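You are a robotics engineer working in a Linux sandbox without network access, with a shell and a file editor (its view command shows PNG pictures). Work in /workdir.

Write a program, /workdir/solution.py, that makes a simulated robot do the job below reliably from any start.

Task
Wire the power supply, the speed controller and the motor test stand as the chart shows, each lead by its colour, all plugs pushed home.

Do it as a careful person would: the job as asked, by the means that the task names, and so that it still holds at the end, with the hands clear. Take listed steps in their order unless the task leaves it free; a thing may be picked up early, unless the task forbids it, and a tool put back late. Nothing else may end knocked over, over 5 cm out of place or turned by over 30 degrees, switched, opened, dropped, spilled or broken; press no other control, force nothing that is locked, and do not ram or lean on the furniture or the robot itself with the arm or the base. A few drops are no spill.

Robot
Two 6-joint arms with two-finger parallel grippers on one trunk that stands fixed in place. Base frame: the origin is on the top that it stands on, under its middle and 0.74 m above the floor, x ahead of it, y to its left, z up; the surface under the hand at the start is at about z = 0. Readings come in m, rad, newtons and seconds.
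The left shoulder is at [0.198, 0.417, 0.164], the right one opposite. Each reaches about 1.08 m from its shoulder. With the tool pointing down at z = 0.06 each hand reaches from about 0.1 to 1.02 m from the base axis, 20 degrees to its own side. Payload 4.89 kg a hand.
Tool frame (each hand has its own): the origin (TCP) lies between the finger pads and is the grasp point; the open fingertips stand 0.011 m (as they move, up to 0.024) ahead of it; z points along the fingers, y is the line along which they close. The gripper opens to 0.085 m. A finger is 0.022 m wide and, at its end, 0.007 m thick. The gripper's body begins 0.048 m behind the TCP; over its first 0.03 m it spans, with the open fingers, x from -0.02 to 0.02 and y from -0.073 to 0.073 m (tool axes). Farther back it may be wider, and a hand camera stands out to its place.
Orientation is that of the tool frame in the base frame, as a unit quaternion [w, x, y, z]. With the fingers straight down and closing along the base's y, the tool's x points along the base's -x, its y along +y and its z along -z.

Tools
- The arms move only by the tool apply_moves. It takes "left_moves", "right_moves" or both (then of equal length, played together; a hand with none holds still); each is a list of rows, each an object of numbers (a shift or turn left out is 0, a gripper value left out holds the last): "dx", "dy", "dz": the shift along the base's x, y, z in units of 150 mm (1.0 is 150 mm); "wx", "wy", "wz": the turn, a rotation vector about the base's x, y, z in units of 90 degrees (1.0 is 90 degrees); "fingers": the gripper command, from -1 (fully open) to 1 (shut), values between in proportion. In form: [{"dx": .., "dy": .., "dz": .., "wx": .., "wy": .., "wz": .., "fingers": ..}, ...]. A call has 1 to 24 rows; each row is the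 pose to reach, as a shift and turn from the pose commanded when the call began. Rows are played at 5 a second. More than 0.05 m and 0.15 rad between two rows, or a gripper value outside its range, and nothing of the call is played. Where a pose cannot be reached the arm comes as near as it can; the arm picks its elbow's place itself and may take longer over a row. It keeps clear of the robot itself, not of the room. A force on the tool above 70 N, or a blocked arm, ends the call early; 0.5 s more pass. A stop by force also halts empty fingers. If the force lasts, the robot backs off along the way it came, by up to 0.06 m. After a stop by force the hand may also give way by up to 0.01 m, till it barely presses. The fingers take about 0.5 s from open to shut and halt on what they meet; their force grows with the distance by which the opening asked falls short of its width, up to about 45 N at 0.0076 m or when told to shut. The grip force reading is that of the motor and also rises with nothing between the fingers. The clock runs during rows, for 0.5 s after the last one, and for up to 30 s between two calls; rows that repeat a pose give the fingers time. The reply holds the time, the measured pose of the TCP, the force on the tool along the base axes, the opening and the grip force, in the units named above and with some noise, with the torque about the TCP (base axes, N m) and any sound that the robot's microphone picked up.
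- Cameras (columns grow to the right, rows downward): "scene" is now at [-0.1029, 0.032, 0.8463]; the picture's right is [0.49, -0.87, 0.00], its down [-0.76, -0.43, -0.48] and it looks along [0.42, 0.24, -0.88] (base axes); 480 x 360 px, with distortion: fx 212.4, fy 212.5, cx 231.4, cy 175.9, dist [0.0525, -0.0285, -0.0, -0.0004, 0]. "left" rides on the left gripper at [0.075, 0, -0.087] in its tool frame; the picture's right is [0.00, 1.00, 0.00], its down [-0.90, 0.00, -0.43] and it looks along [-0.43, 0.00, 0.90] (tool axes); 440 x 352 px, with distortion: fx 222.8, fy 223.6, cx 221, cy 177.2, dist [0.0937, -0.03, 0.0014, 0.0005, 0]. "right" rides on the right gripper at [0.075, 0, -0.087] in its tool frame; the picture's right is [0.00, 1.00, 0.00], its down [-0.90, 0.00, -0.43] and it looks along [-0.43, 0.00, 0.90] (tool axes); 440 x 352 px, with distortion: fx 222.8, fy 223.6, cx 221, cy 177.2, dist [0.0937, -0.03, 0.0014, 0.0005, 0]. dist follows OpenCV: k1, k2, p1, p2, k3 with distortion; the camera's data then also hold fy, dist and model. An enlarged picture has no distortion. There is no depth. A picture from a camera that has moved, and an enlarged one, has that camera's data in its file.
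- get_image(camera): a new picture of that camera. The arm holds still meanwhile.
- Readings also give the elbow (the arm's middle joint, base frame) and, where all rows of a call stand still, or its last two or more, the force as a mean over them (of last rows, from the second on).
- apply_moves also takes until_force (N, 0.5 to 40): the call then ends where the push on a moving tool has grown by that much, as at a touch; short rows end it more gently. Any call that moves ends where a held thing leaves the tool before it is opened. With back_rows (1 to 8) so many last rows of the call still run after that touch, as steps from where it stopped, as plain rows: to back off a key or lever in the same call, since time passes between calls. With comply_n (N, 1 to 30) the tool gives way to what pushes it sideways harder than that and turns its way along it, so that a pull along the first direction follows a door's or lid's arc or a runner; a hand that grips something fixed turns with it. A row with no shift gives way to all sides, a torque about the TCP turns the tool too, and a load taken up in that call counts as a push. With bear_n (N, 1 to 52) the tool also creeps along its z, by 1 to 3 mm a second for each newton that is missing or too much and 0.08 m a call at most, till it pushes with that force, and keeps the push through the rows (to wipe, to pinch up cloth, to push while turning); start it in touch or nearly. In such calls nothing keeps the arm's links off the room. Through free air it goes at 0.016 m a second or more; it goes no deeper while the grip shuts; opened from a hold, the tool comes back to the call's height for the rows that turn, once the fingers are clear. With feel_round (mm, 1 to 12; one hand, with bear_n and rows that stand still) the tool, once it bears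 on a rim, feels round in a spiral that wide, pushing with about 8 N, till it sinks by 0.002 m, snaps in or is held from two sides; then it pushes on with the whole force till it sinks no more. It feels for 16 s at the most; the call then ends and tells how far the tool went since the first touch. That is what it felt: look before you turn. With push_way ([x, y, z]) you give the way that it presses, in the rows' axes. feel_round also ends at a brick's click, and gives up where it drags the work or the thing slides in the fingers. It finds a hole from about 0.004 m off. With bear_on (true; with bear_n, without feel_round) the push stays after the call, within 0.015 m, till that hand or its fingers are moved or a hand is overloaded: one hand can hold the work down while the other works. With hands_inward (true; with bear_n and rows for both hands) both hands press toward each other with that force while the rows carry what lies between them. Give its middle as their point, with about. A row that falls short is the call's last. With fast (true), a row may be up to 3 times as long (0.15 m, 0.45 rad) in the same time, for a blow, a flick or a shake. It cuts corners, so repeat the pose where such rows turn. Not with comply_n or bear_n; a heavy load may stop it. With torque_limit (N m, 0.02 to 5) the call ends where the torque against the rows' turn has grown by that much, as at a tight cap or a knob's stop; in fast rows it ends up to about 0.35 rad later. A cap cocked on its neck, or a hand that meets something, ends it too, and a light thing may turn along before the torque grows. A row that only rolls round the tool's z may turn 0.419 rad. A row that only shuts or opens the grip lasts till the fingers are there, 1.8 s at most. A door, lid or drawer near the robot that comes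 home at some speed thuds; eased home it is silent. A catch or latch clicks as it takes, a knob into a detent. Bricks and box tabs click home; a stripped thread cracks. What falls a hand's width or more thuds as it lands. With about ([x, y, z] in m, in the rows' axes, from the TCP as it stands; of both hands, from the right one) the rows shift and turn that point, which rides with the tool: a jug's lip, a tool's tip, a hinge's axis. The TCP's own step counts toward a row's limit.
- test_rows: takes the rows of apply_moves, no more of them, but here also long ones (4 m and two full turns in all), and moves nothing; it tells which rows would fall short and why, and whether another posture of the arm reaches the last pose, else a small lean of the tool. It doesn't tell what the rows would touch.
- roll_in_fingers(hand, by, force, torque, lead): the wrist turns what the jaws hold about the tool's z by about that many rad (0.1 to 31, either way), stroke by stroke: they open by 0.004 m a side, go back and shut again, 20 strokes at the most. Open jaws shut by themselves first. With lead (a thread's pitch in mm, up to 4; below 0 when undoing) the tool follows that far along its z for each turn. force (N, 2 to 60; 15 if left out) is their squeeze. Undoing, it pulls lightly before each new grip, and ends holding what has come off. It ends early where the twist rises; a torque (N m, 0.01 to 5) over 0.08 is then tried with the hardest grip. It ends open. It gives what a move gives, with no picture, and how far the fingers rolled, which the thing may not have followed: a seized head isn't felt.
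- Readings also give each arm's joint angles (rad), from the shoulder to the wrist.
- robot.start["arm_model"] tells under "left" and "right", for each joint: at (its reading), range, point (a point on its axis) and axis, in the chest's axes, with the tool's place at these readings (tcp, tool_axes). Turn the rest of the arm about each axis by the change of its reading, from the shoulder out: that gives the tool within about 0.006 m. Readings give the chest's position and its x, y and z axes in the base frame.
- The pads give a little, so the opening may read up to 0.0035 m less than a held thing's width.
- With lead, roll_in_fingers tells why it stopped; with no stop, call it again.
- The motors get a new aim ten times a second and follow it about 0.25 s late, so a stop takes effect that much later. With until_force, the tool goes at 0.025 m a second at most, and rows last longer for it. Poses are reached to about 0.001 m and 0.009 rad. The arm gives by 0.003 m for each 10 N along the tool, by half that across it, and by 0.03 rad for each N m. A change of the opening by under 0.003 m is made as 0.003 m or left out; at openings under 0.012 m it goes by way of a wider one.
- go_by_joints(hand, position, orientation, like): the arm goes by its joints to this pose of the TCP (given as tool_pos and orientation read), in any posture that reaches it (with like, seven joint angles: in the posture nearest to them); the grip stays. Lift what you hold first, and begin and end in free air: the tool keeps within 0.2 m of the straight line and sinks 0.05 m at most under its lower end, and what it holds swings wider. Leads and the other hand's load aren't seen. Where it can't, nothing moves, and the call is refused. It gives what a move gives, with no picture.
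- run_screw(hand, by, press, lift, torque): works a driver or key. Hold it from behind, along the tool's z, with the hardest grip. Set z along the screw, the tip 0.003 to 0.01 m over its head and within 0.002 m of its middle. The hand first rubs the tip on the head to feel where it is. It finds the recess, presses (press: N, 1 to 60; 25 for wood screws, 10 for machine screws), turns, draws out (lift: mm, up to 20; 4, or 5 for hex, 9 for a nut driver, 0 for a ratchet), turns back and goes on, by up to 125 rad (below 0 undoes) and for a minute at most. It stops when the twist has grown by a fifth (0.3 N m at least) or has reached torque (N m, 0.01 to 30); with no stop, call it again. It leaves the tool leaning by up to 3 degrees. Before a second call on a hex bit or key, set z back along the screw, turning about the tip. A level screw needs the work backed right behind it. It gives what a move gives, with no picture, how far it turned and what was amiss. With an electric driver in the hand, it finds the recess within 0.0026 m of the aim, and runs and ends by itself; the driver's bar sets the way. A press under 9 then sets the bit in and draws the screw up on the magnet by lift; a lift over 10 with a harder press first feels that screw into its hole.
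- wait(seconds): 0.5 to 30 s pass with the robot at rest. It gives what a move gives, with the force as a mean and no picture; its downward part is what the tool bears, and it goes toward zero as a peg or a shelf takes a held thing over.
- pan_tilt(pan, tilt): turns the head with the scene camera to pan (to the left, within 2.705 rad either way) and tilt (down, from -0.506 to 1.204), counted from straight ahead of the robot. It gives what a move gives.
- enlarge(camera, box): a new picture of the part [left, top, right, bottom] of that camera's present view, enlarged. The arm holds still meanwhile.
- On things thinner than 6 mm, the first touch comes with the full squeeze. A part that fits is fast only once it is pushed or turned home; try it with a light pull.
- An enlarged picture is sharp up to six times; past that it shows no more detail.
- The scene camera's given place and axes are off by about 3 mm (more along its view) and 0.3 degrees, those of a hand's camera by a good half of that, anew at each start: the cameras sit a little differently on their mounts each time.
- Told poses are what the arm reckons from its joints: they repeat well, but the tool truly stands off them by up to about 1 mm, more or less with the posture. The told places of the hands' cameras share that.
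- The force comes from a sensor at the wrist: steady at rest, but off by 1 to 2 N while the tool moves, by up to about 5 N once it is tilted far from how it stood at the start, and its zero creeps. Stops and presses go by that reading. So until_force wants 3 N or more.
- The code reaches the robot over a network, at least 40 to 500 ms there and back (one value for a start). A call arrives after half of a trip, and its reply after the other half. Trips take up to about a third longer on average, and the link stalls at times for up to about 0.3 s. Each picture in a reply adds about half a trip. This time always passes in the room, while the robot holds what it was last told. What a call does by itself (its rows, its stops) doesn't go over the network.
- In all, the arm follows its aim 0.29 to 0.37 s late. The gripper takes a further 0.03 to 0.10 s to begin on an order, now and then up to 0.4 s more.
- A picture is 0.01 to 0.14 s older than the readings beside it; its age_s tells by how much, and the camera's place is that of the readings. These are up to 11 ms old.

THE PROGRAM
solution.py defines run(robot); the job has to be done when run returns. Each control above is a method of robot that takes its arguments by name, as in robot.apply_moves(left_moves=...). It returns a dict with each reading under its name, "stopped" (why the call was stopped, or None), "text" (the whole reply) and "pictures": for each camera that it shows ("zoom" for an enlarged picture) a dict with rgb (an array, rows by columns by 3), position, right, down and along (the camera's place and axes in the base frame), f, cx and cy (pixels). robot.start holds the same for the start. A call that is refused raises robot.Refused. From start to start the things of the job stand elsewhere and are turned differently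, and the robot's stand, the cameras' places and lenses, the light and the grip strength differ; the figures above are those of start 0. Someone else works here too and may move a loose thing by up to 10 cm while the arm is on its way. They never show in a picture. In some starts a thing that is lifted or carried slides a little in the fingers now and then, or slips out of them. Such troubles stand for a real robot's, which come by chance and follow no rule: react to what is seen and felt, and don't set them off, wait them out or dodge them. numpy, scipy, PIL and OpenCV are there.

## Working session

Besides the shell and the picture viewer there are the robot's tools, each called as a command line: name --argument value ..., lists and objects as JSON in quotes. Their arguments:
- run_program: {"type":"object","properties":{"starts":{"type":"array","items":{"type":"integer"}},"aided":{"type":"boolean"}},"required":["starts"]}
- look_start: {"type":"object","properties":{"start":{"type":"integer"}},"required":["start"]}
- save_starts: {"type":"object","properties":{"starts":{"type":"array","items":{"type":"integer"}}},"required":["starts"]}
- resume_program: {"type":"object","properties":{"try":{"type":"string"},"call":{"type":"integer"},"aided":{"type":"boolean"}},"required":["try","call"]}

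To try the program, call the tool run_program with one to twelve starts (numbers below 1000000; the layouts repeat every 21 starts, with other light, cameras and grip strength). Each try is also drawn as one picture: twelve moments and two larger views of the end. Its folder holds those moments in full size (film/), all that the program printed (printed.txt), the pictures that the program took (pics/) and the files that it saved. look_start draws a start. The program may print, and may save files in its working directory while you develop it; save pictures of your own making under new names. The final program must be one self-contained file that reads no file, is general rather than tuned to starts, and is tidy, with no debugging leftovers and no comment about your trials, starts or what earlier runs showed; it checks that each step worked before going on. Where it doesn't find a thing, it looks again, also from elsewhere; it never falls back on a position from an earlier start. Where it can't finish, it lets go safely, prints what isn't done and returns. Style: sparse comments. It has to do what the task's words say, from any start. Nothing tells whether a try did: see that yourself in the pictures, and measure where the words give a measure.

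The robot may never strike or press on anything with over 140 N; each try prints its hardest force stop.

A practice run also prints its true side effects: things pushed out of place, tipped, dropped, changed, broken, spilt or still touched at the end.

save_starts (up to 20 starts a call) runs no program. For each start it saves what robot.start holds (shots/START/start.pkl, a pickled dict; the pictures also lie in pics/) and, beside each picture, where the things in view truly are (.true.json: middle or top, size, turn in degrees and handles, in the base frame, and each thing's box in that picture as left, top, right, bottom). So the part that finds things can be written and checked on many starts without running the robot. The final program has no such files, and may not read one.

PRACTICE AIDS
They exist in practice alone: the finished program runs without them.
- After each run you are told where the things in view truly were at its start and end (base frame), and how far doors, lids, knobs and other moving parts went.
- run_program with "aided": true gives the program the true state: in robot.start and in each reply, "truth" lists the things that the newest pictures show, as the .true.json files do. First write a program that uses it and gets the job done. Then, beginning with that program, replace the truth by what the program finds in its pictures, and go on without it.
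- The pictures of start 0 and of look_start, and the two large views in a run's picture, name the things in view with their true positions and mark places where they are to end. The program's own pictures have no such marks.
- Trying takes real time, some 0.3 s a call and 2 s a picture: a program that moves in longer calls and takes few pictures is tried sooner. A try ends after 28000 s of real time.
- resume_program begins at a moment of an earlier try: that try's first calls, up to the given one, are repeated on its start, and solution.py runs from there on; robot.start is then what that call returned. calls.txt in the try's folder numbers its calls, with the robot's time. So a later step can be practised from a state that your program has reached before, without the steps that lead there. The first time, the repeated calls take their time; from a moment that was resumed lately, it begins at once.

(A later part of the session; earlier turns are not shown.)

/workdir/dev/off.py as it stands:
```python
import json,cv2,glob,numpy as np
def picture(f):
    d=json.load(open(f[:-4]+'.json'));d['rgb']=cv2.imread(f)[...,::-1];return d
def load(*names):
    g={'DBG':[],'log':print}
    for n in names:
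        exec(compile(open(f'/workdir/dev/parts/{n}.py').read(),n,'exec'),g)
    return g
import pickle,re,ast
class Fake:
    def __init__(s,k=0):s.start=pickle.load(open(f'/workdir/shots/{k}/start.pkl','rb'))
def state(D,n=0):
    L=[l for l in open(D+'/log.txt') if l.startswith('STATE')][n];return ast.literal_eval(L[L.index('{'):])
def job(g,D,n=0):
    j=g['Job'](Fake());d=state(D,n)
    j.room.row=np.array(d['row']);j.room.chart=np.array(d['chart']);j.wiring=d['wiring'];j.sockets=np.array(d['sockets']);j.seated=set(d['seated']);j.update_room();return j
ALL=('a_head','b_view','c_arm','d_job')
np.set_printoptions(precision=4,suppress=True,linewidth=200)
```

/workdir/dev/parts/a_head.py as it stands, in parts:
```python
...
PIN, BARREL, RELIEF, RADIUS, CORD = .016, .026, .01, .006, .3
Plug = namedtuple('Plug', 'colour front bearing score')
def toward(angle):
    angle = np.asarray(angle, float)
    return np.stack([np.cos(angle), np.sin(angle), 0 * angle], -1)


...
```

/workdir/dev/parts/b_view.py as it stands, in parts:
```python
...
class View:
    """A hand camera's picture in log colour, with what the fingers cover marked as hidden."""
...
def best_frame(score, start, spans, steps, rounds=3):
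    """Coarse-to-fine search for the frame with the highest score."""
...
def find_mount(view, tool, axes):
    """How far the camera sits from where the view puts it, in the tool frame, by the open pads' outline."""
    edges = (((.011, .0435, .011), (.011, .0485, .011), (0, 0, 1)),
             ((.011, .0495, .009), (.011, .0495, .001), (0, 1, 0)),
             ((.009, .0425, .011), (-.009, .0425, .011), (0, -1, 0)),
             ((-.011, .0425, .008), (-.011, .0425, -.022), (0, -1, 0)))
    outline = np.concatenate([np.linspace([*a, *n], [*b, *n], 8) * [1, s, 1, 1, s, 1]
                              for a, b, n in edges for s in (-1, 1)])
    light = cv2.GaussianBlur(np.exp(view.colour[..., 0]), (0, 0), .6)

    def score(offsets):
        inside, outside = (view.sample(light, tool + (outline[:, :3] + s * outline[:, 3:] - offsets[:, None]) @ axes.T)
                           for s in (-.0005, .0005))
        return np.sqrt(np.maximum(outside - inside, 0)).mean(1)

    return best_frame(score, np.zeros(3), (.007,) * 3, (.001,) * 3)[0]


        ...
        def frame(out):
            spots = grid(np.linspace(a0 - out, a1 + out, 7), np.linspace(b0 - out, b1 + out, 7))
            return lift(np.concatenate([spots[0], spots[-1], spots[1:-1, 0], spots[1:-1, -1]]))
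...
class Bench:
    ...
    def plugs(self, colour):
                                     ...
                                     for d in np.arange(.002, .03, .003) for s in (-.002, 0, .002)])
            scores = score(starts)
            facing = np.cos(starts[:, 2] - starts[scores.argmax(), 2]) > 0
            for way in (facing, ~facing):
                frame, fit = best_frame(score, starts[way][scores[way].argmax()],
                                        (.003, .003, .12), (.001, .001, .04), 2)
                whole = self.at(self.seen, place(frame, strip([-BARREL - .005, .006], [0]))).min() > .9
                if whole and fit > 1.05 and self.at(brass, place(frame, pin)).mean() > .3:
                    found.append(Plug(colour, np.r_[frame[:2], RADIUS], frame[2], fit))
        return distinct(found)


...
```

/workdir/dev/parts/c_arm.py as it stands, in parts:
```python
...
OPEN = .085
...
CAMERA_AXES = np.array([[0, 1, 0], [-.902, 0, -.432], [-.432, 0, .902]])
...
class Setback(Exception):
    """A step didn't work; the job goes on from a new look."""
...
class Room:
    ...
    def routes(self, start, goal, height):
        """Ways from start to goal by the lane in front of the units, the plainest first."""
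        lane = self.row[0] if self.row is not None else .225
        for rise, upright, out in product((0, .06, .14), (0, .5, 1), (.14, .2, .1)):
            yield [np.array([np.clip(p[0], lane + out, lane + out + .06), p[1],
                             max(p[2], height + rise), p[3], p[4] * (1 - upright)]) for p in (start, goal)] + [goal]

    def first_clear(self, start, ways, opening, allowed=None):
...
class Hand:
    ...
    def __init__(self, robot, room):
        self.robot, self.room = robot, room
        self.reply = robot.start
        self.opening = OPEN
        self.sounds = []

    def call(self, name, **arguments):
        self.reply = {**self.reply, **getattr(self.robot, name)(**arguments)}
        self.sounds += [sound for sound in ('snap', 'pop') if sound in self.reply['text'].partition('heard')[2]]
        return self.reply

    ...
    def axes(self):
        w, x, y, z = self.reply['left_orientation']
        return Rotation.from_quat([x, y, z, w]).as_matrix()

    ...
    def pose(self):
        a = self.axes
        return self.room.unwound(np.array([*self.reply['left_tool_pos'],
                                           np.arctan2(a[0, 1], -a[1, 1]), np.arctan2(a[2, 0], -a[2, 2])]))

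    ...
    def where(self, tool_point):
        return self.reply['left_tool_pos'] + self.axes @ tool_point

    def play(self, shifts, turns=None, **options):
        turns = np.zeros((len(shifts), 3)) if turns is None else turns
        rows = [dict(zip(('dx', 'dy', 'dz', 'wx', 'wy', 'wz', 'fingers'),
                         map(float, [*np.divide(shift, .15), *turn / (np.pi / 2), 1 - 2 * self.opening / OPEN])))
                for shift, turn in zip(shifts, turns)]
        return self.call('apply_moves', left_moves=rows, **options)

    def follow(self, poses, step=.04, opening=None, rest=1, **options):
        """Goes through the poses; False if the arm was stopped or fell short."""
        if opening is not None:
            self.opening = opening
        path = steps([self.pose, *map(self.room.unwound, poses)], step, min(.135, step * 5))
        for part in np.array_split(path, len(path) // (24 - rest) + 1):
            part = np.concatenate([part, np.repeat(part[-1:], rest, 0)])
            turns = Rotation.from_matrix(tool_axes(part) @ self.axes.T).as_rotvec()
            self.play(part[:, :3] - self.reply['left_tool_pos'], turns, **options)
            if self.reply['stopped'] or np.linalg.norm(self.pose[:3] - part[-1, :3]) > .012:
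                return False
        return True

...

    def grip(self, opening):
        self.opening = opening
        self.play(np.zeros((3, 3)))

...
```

View /workdir/runs/013_start10/film.png

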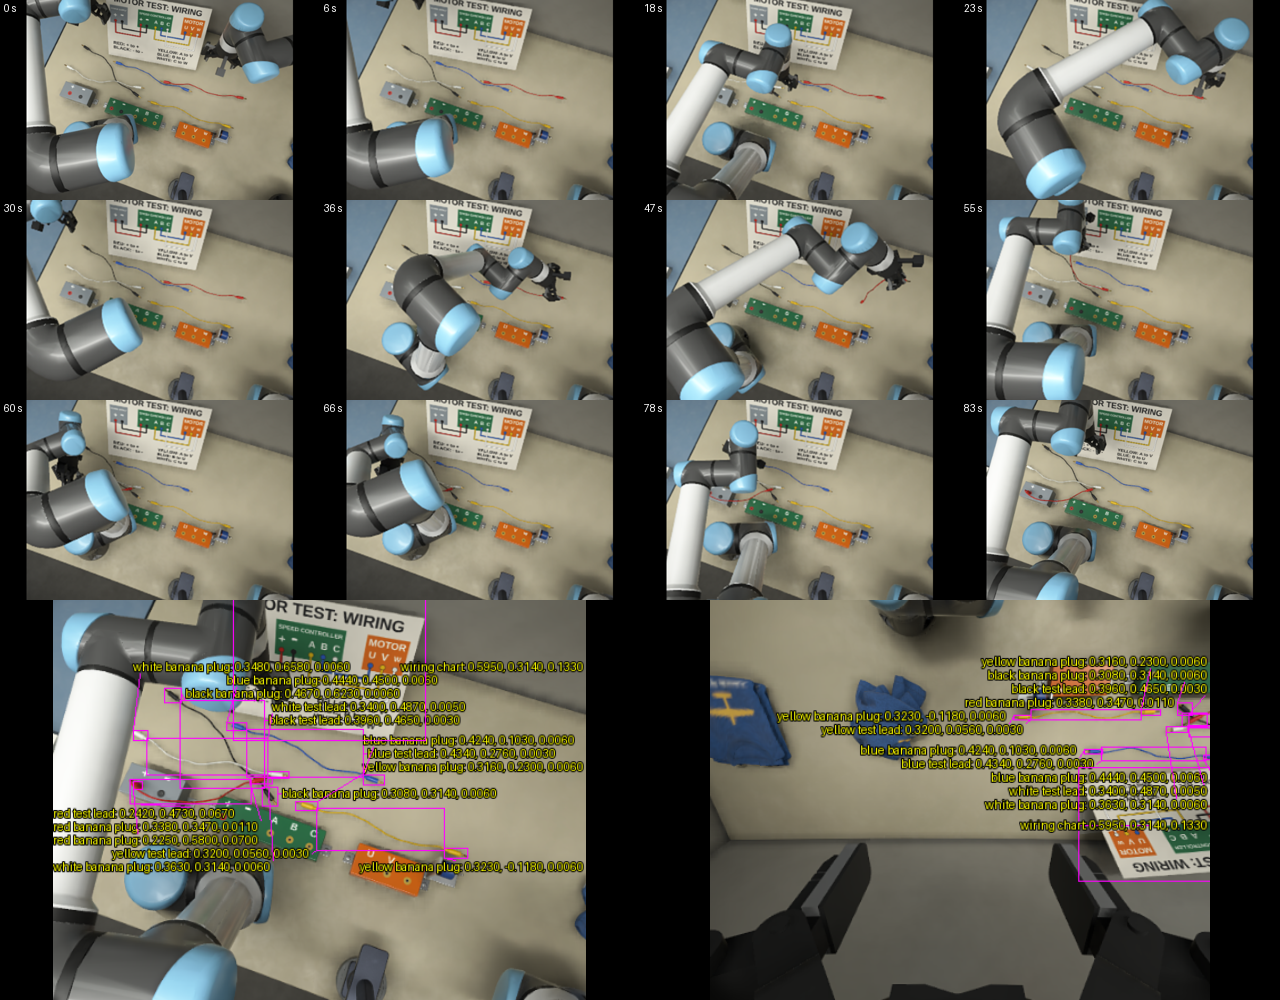

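```bash
cd /workdir && cat runs/013_start10/calls.txt | sed -n 1,14p | cut -c1-200; cat runs/013_start10/pics/009_zoom.json; echo; cat runs/013_start10/pics/005_left.json; echo; nproc; cd dev; python3 t_plan.py 2>&1 | cut -c1-170
```

```text
1 1.9 s apply_moves
2 6.3 s apply_moves
3 8.8 s apply_moves
4 8.9 s get_image
5 11.6 s apply_moves
6 11.7 s get_image
7 12.2 s enlarge
8 15.3 s apply_moves
9 15.5 s enlarge
10 18.2 s apply_moves
11 18.4 s enlarge
12 21.1 s apply_moves
13 21.3 s enlarge
14 23.4 s apply_moves
{"position": [0.289, 0.2694, 0.4706], "right": [-0.0002, 1.0, -0.0028], "down": [0.6367, 0.0024, 0.7711], "along": [0.7711, -0.0017, -0.6367], "f": 277.0, "cx": 195.0, "cy": 210.7, "age_s": 0.029}
{"position": [0.3591, 0.2992, 0.521], "right": [0.0037, 1.0, 0.0014], "down": [0.9953, -0.0038, 0.0974], "along": [0.0974, 0.001, -0.9953], "f": 222.8, "cx": 221.0, "cy": 177.2, "fy": 223.6, "dist": [0.0937, -0.03, 0.0014, 0.0005, 0], "model": "radial", "age_s": 0.027}
2
== start 0 row 0.44 chart [0.48 0.49 0.  ]
red    grasp 0.00 lift True | supply +     b   0 land 0.49 [0.13 0.07]  -90 turn  360 | 2nd 0.30 b 360 back 0.08 z 0.15 0.26 0.4s
black  grasp 0.08 lift True | supply -     b   0 land 0.09 [0.12 0.02]  -90 turn  360 | 2nd 0.00 b 360 back 0.08 z 0.15 0.26 0.4s
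blue   grasp 0.00 lift True | B            b   0 land 0.26 [0.13 0.17]   90 turn  360 | 2nd 0.00 b   0 back 0.08 z 0.15 0.24 0.3s
white  grasp 0.00 lift True | C            b -10 land 0.25 [0.18 0.12]   90 turn  350 | 2nd 0.00 b  30 back 0.08 z 0.15 0.19 0.3s
yellow grasp 0.05 lift True | A            b   0 land 0.25 [0.13 0.21]   90 turn  360 | 2nd 0.00 b   0 back 0.06 z 0.15 0.14 0.3s
== start 10 row 0.29 chart [0.5  0.3  0.14]
red    grasp 0.00 lift True | supply +     b   0 land 0.08 [0.18 0.07]  -90 turn  337 | 2nd 0.00 b 360 back 0.04 z 0.15 0.27 0.5s
black  grasp 0.07 lift False | supply -     b   0 land 0.09 [0.18 0.02]  -90 turn  337 | 2nd 0.00 b 350 back 0.06 z 0.15 0.27 0.4s
blue   grasp 0.00 lift True | U            b   0 land 0.00 [ 0.2  -0.01]   90 turn   46 | 2nd 0.00 b  10 back 0.06 z 0.15 0.24 0.4s
white  grasp 0.04 lift True | W            b  30 land 0.00 [ 0.2 -0.1]   90 turn   30 | 2nd 0.00 b   0 back 0.08 z 0.15 0.19 0.3s
yellow grasp 0.36 lift False | V            b   0 land 0.00 [ 0.13 -0.06]   90 turn   23 | 2nd 0.00 b  30 back 0.00 z 0.15 0.14 0.4s
== start 11 row 0.24 chart [0.45 0.27 0.03]
red    grasp 0.30 lift True | supply +     b   0 land 0.41 [0.13 0.07]  -90 turn  314 | 2nd 0.30 b 350 back 0.06 z 0.15 0.26 0.4s
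black  grasp 0.40 lift True | supply -     b   0 land 0.36 [0.13 0.02]  -90 turn  314 | 2nd 0.10 b 340 back 0.06 z 0.15 0.27 0.3s
blue   grasp 0.00 lift True | B            b   0 land 0.34 [0.12 0.16]   90 turn   69 | 2nd 0.00 b   0 back 0.08 z 0.15 0.24 0.4s
white  grasp 0.00 lift True | W            b  30 land 0.04 [ 0.16 -0.1 ]   90 turn   30 | 2nd 0.00 b   0 back 0.08 z 0.15 0.19 0.3s
yellow grasp 0.00 lift True | V            b   0 land 0.00 [ 0.13 -0.06]   90 turn   23 | 2nd 0.00 b  10 back 0.06 z 0.15 0.14 0.3s
== start 12 row 0.14 chart [0.5  0.16 0.05]
blue   grasp 0.17 lift True | U            b   0 land 0.01 [ 0.18 -0.01]   90 turn   23 | 2nd 0.03 b   0 back 0.08 z 0.15 0.24 0.4s
black  grasp 0.40 lift True | controller - b   0 land 0.25 [ 0.19 -0.16]  -90 turn    0 | 2nd 0.00 b 360 back 0.04 z 0.15 0.24 0.4s
white  grasp 0.00 lift True | W            b  30 land 0.00 [ 0.19 -0.1 ]   90 turn   30 | 2nd 0.00 b   0 back 0.08 z 0.15 0.19 0.3s
yellow grasp 0.00 lift True | V            b   0 land 0.00 [ 0.12 -0.06]   90 turn    0 | 2nd 0.00 b   0 back 0.06 z 0.15 0.14 0.3s
red    grasp 0.40 lift True | controller + b  10 land 0.25 [ 0.13 -0.12]  -90 turn   10 | 2nd 0.00 b 360 back 0.04 z 0.15 0.24 0.4s
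== start 14 row 0.44 chart [0.45 0.3  0.02]
red    grasp 0.12 lift True | controller + b   0 land 0.42 [ 0.13 -0.12]  -90 turn  314 | 2nd 0.09 b 360 back 0.08 z 0.15 0.23 0.4s
black  grasp 0.29 lift True | supply -     b   0 land 0.25 [0.11 0.02]  -90 turn  360 | 2nd 0.98 b 360 back 0.08 z 0.15 0.26 0.4s
blue   grasp 0.10 lift True | B            b   0 land 0.53 [0.13 0.17]   90 turn  360 | 2nd 0.30 b   0 back 0.08 z 0.15 0.24 0.3s
white  grasp 0.10 lift True | C            b -10 land 0.25 [0.15 0.12]   90 turn  350 | 2nd 0.00 b  30 back 0.08 z 0.15 0.19 0.3s
yellow grasp 0.20 lift True | A            b   0 land 0.25 [0.13 0.21]   90 turn  360 | 2nd 0.00 b   0 back 0.06 z 0.15 0.14 0.3s
== start 19 row 0.39 chart [0.5  0.35 0.17]
red    grasp 0.00 lift True | supply +     b   0 land 0.18 [0.16 0.07]  -90 turn  360 | 2nd 0.00 b 360 back 0.08 z 0.15 0.26 0.4s
blue   grasp 0.42 lift True | B            b -10 land 0.26 [0.17 0.16]   90 turn  350 | 2nd 0.00 b   0 back 0.08 z 0.15 0.24 0.3s
white  grasp 0.17 lift True | W            b  30 land 0.00 [ 0.2 -0.1]   90 turn   30 | 2nd 0.00 b 330 back 0.08 z 0.15 0.19 0.3s
yellow grasp 0.00 lift True | A            b   0 land 0.25 [0.16 0.21]   90 turn  360 | 2nd 0.00 b   0 back 0.06 z 0.15 0.14 0.3s
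black  grasp NONE | supply -     b   0 land 0.00 [0.13 0.02]  -90 turn  337 | 2nd 0.00 b 360 back 0.06 z 0.15 0.27 0.3s
== start 2 row 0.34 chart [0.47 0.25 0.11]
red    grasp 0.01 lift True | supply +     b   0 land 0.14 [0.15 0.07]  -90 turn  337 | 2nd 0.00 b 360 back 0.06 z 0.15 0.26 0.4s
blue   grasp 0.09 lift True | U            b   0 land 0.00 [ 0.16 -0.01]   90 turn   46 | 2nd 0.00 b  30 back 0.00 z 0.15 0.24 0.4s
white  grasp 0.06 lift True | W            b  30 land 0.00 [ 0.17 -0.1 ]   90 turn   30 | 2nd 0.00 b  10 back 0.06 z 0.15 0.20 0.3s
black  grasp 0.72 lift True | supply -     b   0 land 0.01 [0.15 0.02]  -90 turn  337 | 2nd 0.00 b 360 back 0.04 z 0.15 0.27 0.4s
yellow grasp NONE | A            b -10 land 0.25 [0.13 0.21]   90 turn  350 | 2nd 0.00 b   0 back 0.06 z 0.15 0.14 0.2s
== start 3 row 0.39 chart [ 0.46  0.3  -0.14]
red    grasp 0.03 lift True | supply +     b   0 land 0.11 [0.12 0.07]  -90 turn  360 | 2nd 0.00 b 360 back 0.08 z 0.15 0.26 0.4s
blue   grasp 0.23 lift True | B            b -10 land 0.34 [0.2  0.17]   90 turn  350 | 2nd 0.00 b   0 back 0.08 z 0.15 0.24 0.3s
white  grasp 0.00 lift True | W            b  30 land 0.01 [ 0.16 -0.1 ]   90 turn   53 | 2nd 0.00 b 330 back 0.08 z 0.15 0.19 0.3s
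black  grasp 0.72 lift True | supply -     b   0 land 0.00 [0.12 0.02]  -90 turn  337 | 2nd 0.00 b 360 back 0.06 z 0.15 0.27 0.4s
yellow grasp NONE | A            b   0 land 0.25 [0.13 0.21]   90 turn  360 | 2nd 0.00 b   0 back 0.06 z 0.15 0.14 0.3s
== start 4 row 0.44 chart [ 0.45  0.35 -0.08]
black  grasp 0.00 lift True | supply -     b   0 land 0.24 [0.11 0.02]  -90 turn  360 | 2nd 0.00 b 360 back 0.08 z 0.15 0.26 0.4s
red    grasp 0.45 lift True | supply +     b   0 land 0.24 [0.1  0.07]  -90 turn  360 | 2nd 0.01 b 360 back 0.08 z 0.15 0.26 0.4s
blue   grasp 0.00 lift True | B            b   0 land 0.35 [0.18 0.17]   90 turn  360 | 2nd 0.00 b   0 back 0.08 z 0.15 0.24 0.3s
white  grasp 0.00 lift True | C            b -10 land 0.25 [0.17 0.12]   90 turn  350 | 2nd 0.00 b  30 back 0.08 z 0.15 0.19 0.3s
yellow grasp 0.00 lift True | A            b   0 land 0.25 [0.13 0.21]   90 turn  360 | 2nd 0.00 b   0 back 0.06 z 0.15 0.14 0.3s
== start 5 row 0.44 chart [ 0.48  0.33 -0.24]
red    grasp 0.00 lift True | supply +     b   0 land 0.08 [0.12 0.07]  -90 turn  360 | 2nd 0.00 b 360 back 0.08 z 0.15 0.26 0.4s
black  grasp 0.85 lift True | supply -     b   0 land 0.12 [0.12 0.02]  -90 turn  360 | 2nd 0.00 b 360 back 0.08 z 0.15 0.26 0.4s
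blue   grasp 0.00 lift True | B            b   0 land 0.30 [0.13 0.17]   90 turn  360 | 2nd 0.00 b   0 back 0.08 z 0.15 0.24 0.3s
white  grasp 0.00 lift True | C            b -10 land 0.25 [0.2  0.12]   90 turn  350 | 2nd 0.00 b  30 back 0.08 z 0.15 0.19 0.3s
yellow grasp 0.34 lift True | A            b   0 land 0.25 [0.13 0.21]   90 turn  360 | 2nd 0.00 b   0 back 0.06 z 0.15 0.14 0.3s
== start 7 row 0.24 chart [0.46 0.3  0.09]
red    grasp 0.00 lift True | supply +     b   0 land 0.07 [0.13 0.07]  -90 turn  314 | 2nd 0.00 b 350 back 0.06 z 0.15 0.26 0.4s
black  grasp 0.27 lift True | supply -     b   0 land 0.07 [0.14 0.02]  -90 turn  314 | 2nd 0.00 b 330 back 0.08 z 0.15 0.26 0.3s
blue   grasp 0.00 lift True | U            b   0 land 0.02 [ 0.15 -0.01]   90 turn   23 | 2nd 0.00 b   0 back 0.08 z 0.15 0.24 0.3s
white  grasp 0.28 lift True | W            b  30 land 0.00 [ 0.17 -0.1 ]   90 turn   30 | 2nd 0.00 b   0 back 0.08 z 0.15 0.19 0.3s
yellow grasp 0.19 lift True | V            b   0 land 0.00 [ 0.13 -0.06]   90 turn   23 | 2nd 0.00 b  10 back 0.06 z 0.15 0.14 0.3s
== start 8 row 0.04 chart [0.51 0.11 0.09]
red    grasp 0.00 lift True | controller + b   0 land 0.53 [ 0.2  -0.12]  -90 turn    0 | 2nd 0.22 b 350 back 0.06 z 0.15 0.24 0.4s
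blue   grasp 0.85 lift True | U            b   0 land 0.00 [ 0.2  -0.01]   90 turn    0 | 2nd 0.00 b   0 back 0.08 z 0.15 0.24 0.4s
white  grasp 0.07 lift True | W            b  30 land 0.02 [ 0.2 -0.1]   90 turn   30 | 2nd 0.00 b   0 back 0.08 z 0.15 0.19 0.3s
yellow grasp 0.00 lift True | V            b   0 land 0.00 [ 0.15 -0.06]   90 turn    0 | 2nd 0.00 b   0 back 0.06 z 0.15 0.14 0.4s
black  grasp NONE | controller - b   0 land 0.00 [0.13 0.28]   90 turn   46 | 2nd 0.00 b  30 back 0.00 z 0.15 0.24 0.4s
```

```bash
cd /workdir/dev && cp -r parts parts_v2 && python3 - <<'EOF'
import re
def sub(f,a,b,n=1):
    s=open('parts/'+f).read();assert s.count(a)>=1,(f,a);open('parts/'+f,'w').write(s.replace(a,b,n))
# ---- view
sub('b_view.py',"    return best_frame(score, np.zeros(3), (.007,) * 3, (.001,) * 3)[0]","    return best_frame(score, np.zeros(3), (.007,) * 3, (.001,) * 3)[0] - .0004")
sub('b_view.py',"""                    found.append(Plug(colour, np.r_[frame[:2], RADIUS], frame[2], fit))
""","""                    front, ahead = np.r_[frame[:2], RADIUS], toward(frame[2])
                    overhang = .004 * ((front - self.eye) @ ahead) / self.eye[2]
                    found.append(Plug(colour, front - overhang * ahead, frame[2], fit))
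""")
# ---- arm
sub('c_arm.py',"""        for rise, upright, out in product((0, .06, .14), (0, .5, 1), (.14, .2, .1)):
            yield [np.array([np.clip(p[0], lane + out, lane + out + .06), p[1],
                             max(p[2], height + rise), p[3], p[4] * (1 - upright)]) for p in (start, goal)] + [goal]
""","""        for unwind, rise, upright, out in product((0, 1), (0, .06, .14), (0, .5, 1), (.14, .2, .1)):
            up, down = (np.array([np.clip(p[0], lane + out, lane + out + .06), p[1],
                                  max(p[2], height + rise), p[3], p[4] * (1 - upright)]) for p in (start, goal))
            yield [up, np.r_[(up + down)[:3] / 2, np.pi, 0], down, goal] if unwind else [up, down, goal]
""")
sub('c_arm.py',"""        self.sounds = []

    def call""","""        self.sounds = []
        self.whole = robot.start['pictures']['left']
        self.camera = self.axes.T @ np.subtract(self.whole['position'], self.reply['left_tool_pos'])
        self.backdrops = []

    def call""")
s=open('parts/c_arm.py').read()
s=s[:s.index('    def grip(self')]+'''    def open(self, opening):
        self.opening = opening
        self.play(np.zeros((2, 3)))

    def close(self, thickness):
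        """Shuts the fingers, slowly over the last millimetres."""
        self.play(np.zeros((5, 3)), openings=np.maximum(thickness + np.array([.004, .0005, -.0025, -.007, -1]), 0))
        if self.reply['stopped']:
            raise Setback('the fingers were held up: %s' % self.reply['stopped'])

    @property
    def holds(self):
        return self.opening == 0 and self.width > .002

    def press(self, force, rows, **options):
        self.play(np.zeros((rows, 3)), bear_n=float(force), push_way=[0, 0, -1], **options)

    def seen(self, picture):
        return View({**picture, 'position': self.where(self.camera)}, self.width)

    def view(self):
        self.whole = self.call('get_image', camera='left')['pictures']['left']
        self.backdrops.append(self.whole['rgb'])
        return self.seen(self.whole)

    def calibrate(self):
        """Finds the camera's true place on the hand from the open fingers in the pictures so far."""
        self.view()
        blend = self.seen({**self.whole, 'rgb': np.mean(self.backdrops, 0)})
        self.camera = self.camera + find_mount(blend, self.pose[:3], self.axes)

    def zoom(self, point, factor):
        """An enlarged view round a point."""
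        local = CAMERA_AXES @ self.axes.T @ (point - self.where(self.camera))
        size = np.array(self.whole['rgb'].shape[1::-1])
        half = size / factor / 2
        middle = local[:2] / local[2] * self.whole['f'] + [self.whole['cx'], self.whole['cy']]
        middle = np.clip(middle, half, size - half)
        box = [int(round(v)) for v in (*(middle - half), *(middle + half))]
        return self.seen(self.call('enlarge', camera='left', box=box)['pictures']['zoom'])
'''
a=s.index('    def play(self');b=s.index('    def follow(self')
s=s[:a]+'''    def play(self, shifts, turns=(0, 0, 0), openings=None, **options):
        table = np.empty((len(shifts), 7))
        table[:, :3], table[:, 3:6] = np.divide(shifts, .15), np.divide(turns, np.pi / 2)
        table[:, 6] = 1 - 2 * (self.opening if openings is None else openings) / OPEN
        rows = [dict(zip(('dx', 'dy', 'dz', 'wx', 'wy', 'wz', 'fingers'), row)) for row in table.tolist()]
        self.call('apply_moves', left_moves=rows, **options)
        self.opening = self.opening if openings is None else openings[-1]

'''+s[b:]
open('parts/c_arm.py','w').write(s)
EOF
grep -n "left_orientation\|heard" ../runs/013_start10/log.txt | head -3; grep -rh "stopped\|left the\|slip" ../runs/*/log.txt | head
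```

```text
51: 36 seat<step mv5 8s t69.5 p[0.2436 0.5804 0.0848] 360/-46 j6 2.54 F[ 0.8 -1.3 23. ] T[-0.07  0.46  0.12] w0.0115 g36  heard: snap
  9 run mv11 16s t75.0 p[0.246  0.1148 0.0742] 0/-45 j6 -2.84 F[ 1.8  0.3 -5.5] T[-0.08  0.34  0.05] w0.0119 g42 stopped in row 11 (left hand): the force on the tool changed by as much as was asked; the commanded pose now lies on the row's line, as far along as the tool got stopped in row 11 (left hand): the force on the tool changed by as much as was asked; the commanded pose now lies on the row's line, as far along as the tool got
 24 take<step mv3 7s t48.4 p[0.3329 0.4706 0.0252] 254/45 j6 0.25 F[ 0.1 -0.7  0.7] T[ 0.05 -0.01 -0.01] w0.0120 g0 stopped in row 1 (left hand): the force on the tool passed its limit at 82 N (the readings are from after the stop); the commanded pose is now the measured one stops so far: 1, the hardest at 82 N stopped in row 1 (left hand): the force on the tool passed its limit at 82 N (the readings are from after the stop); the commanded pose is now the measured one
```

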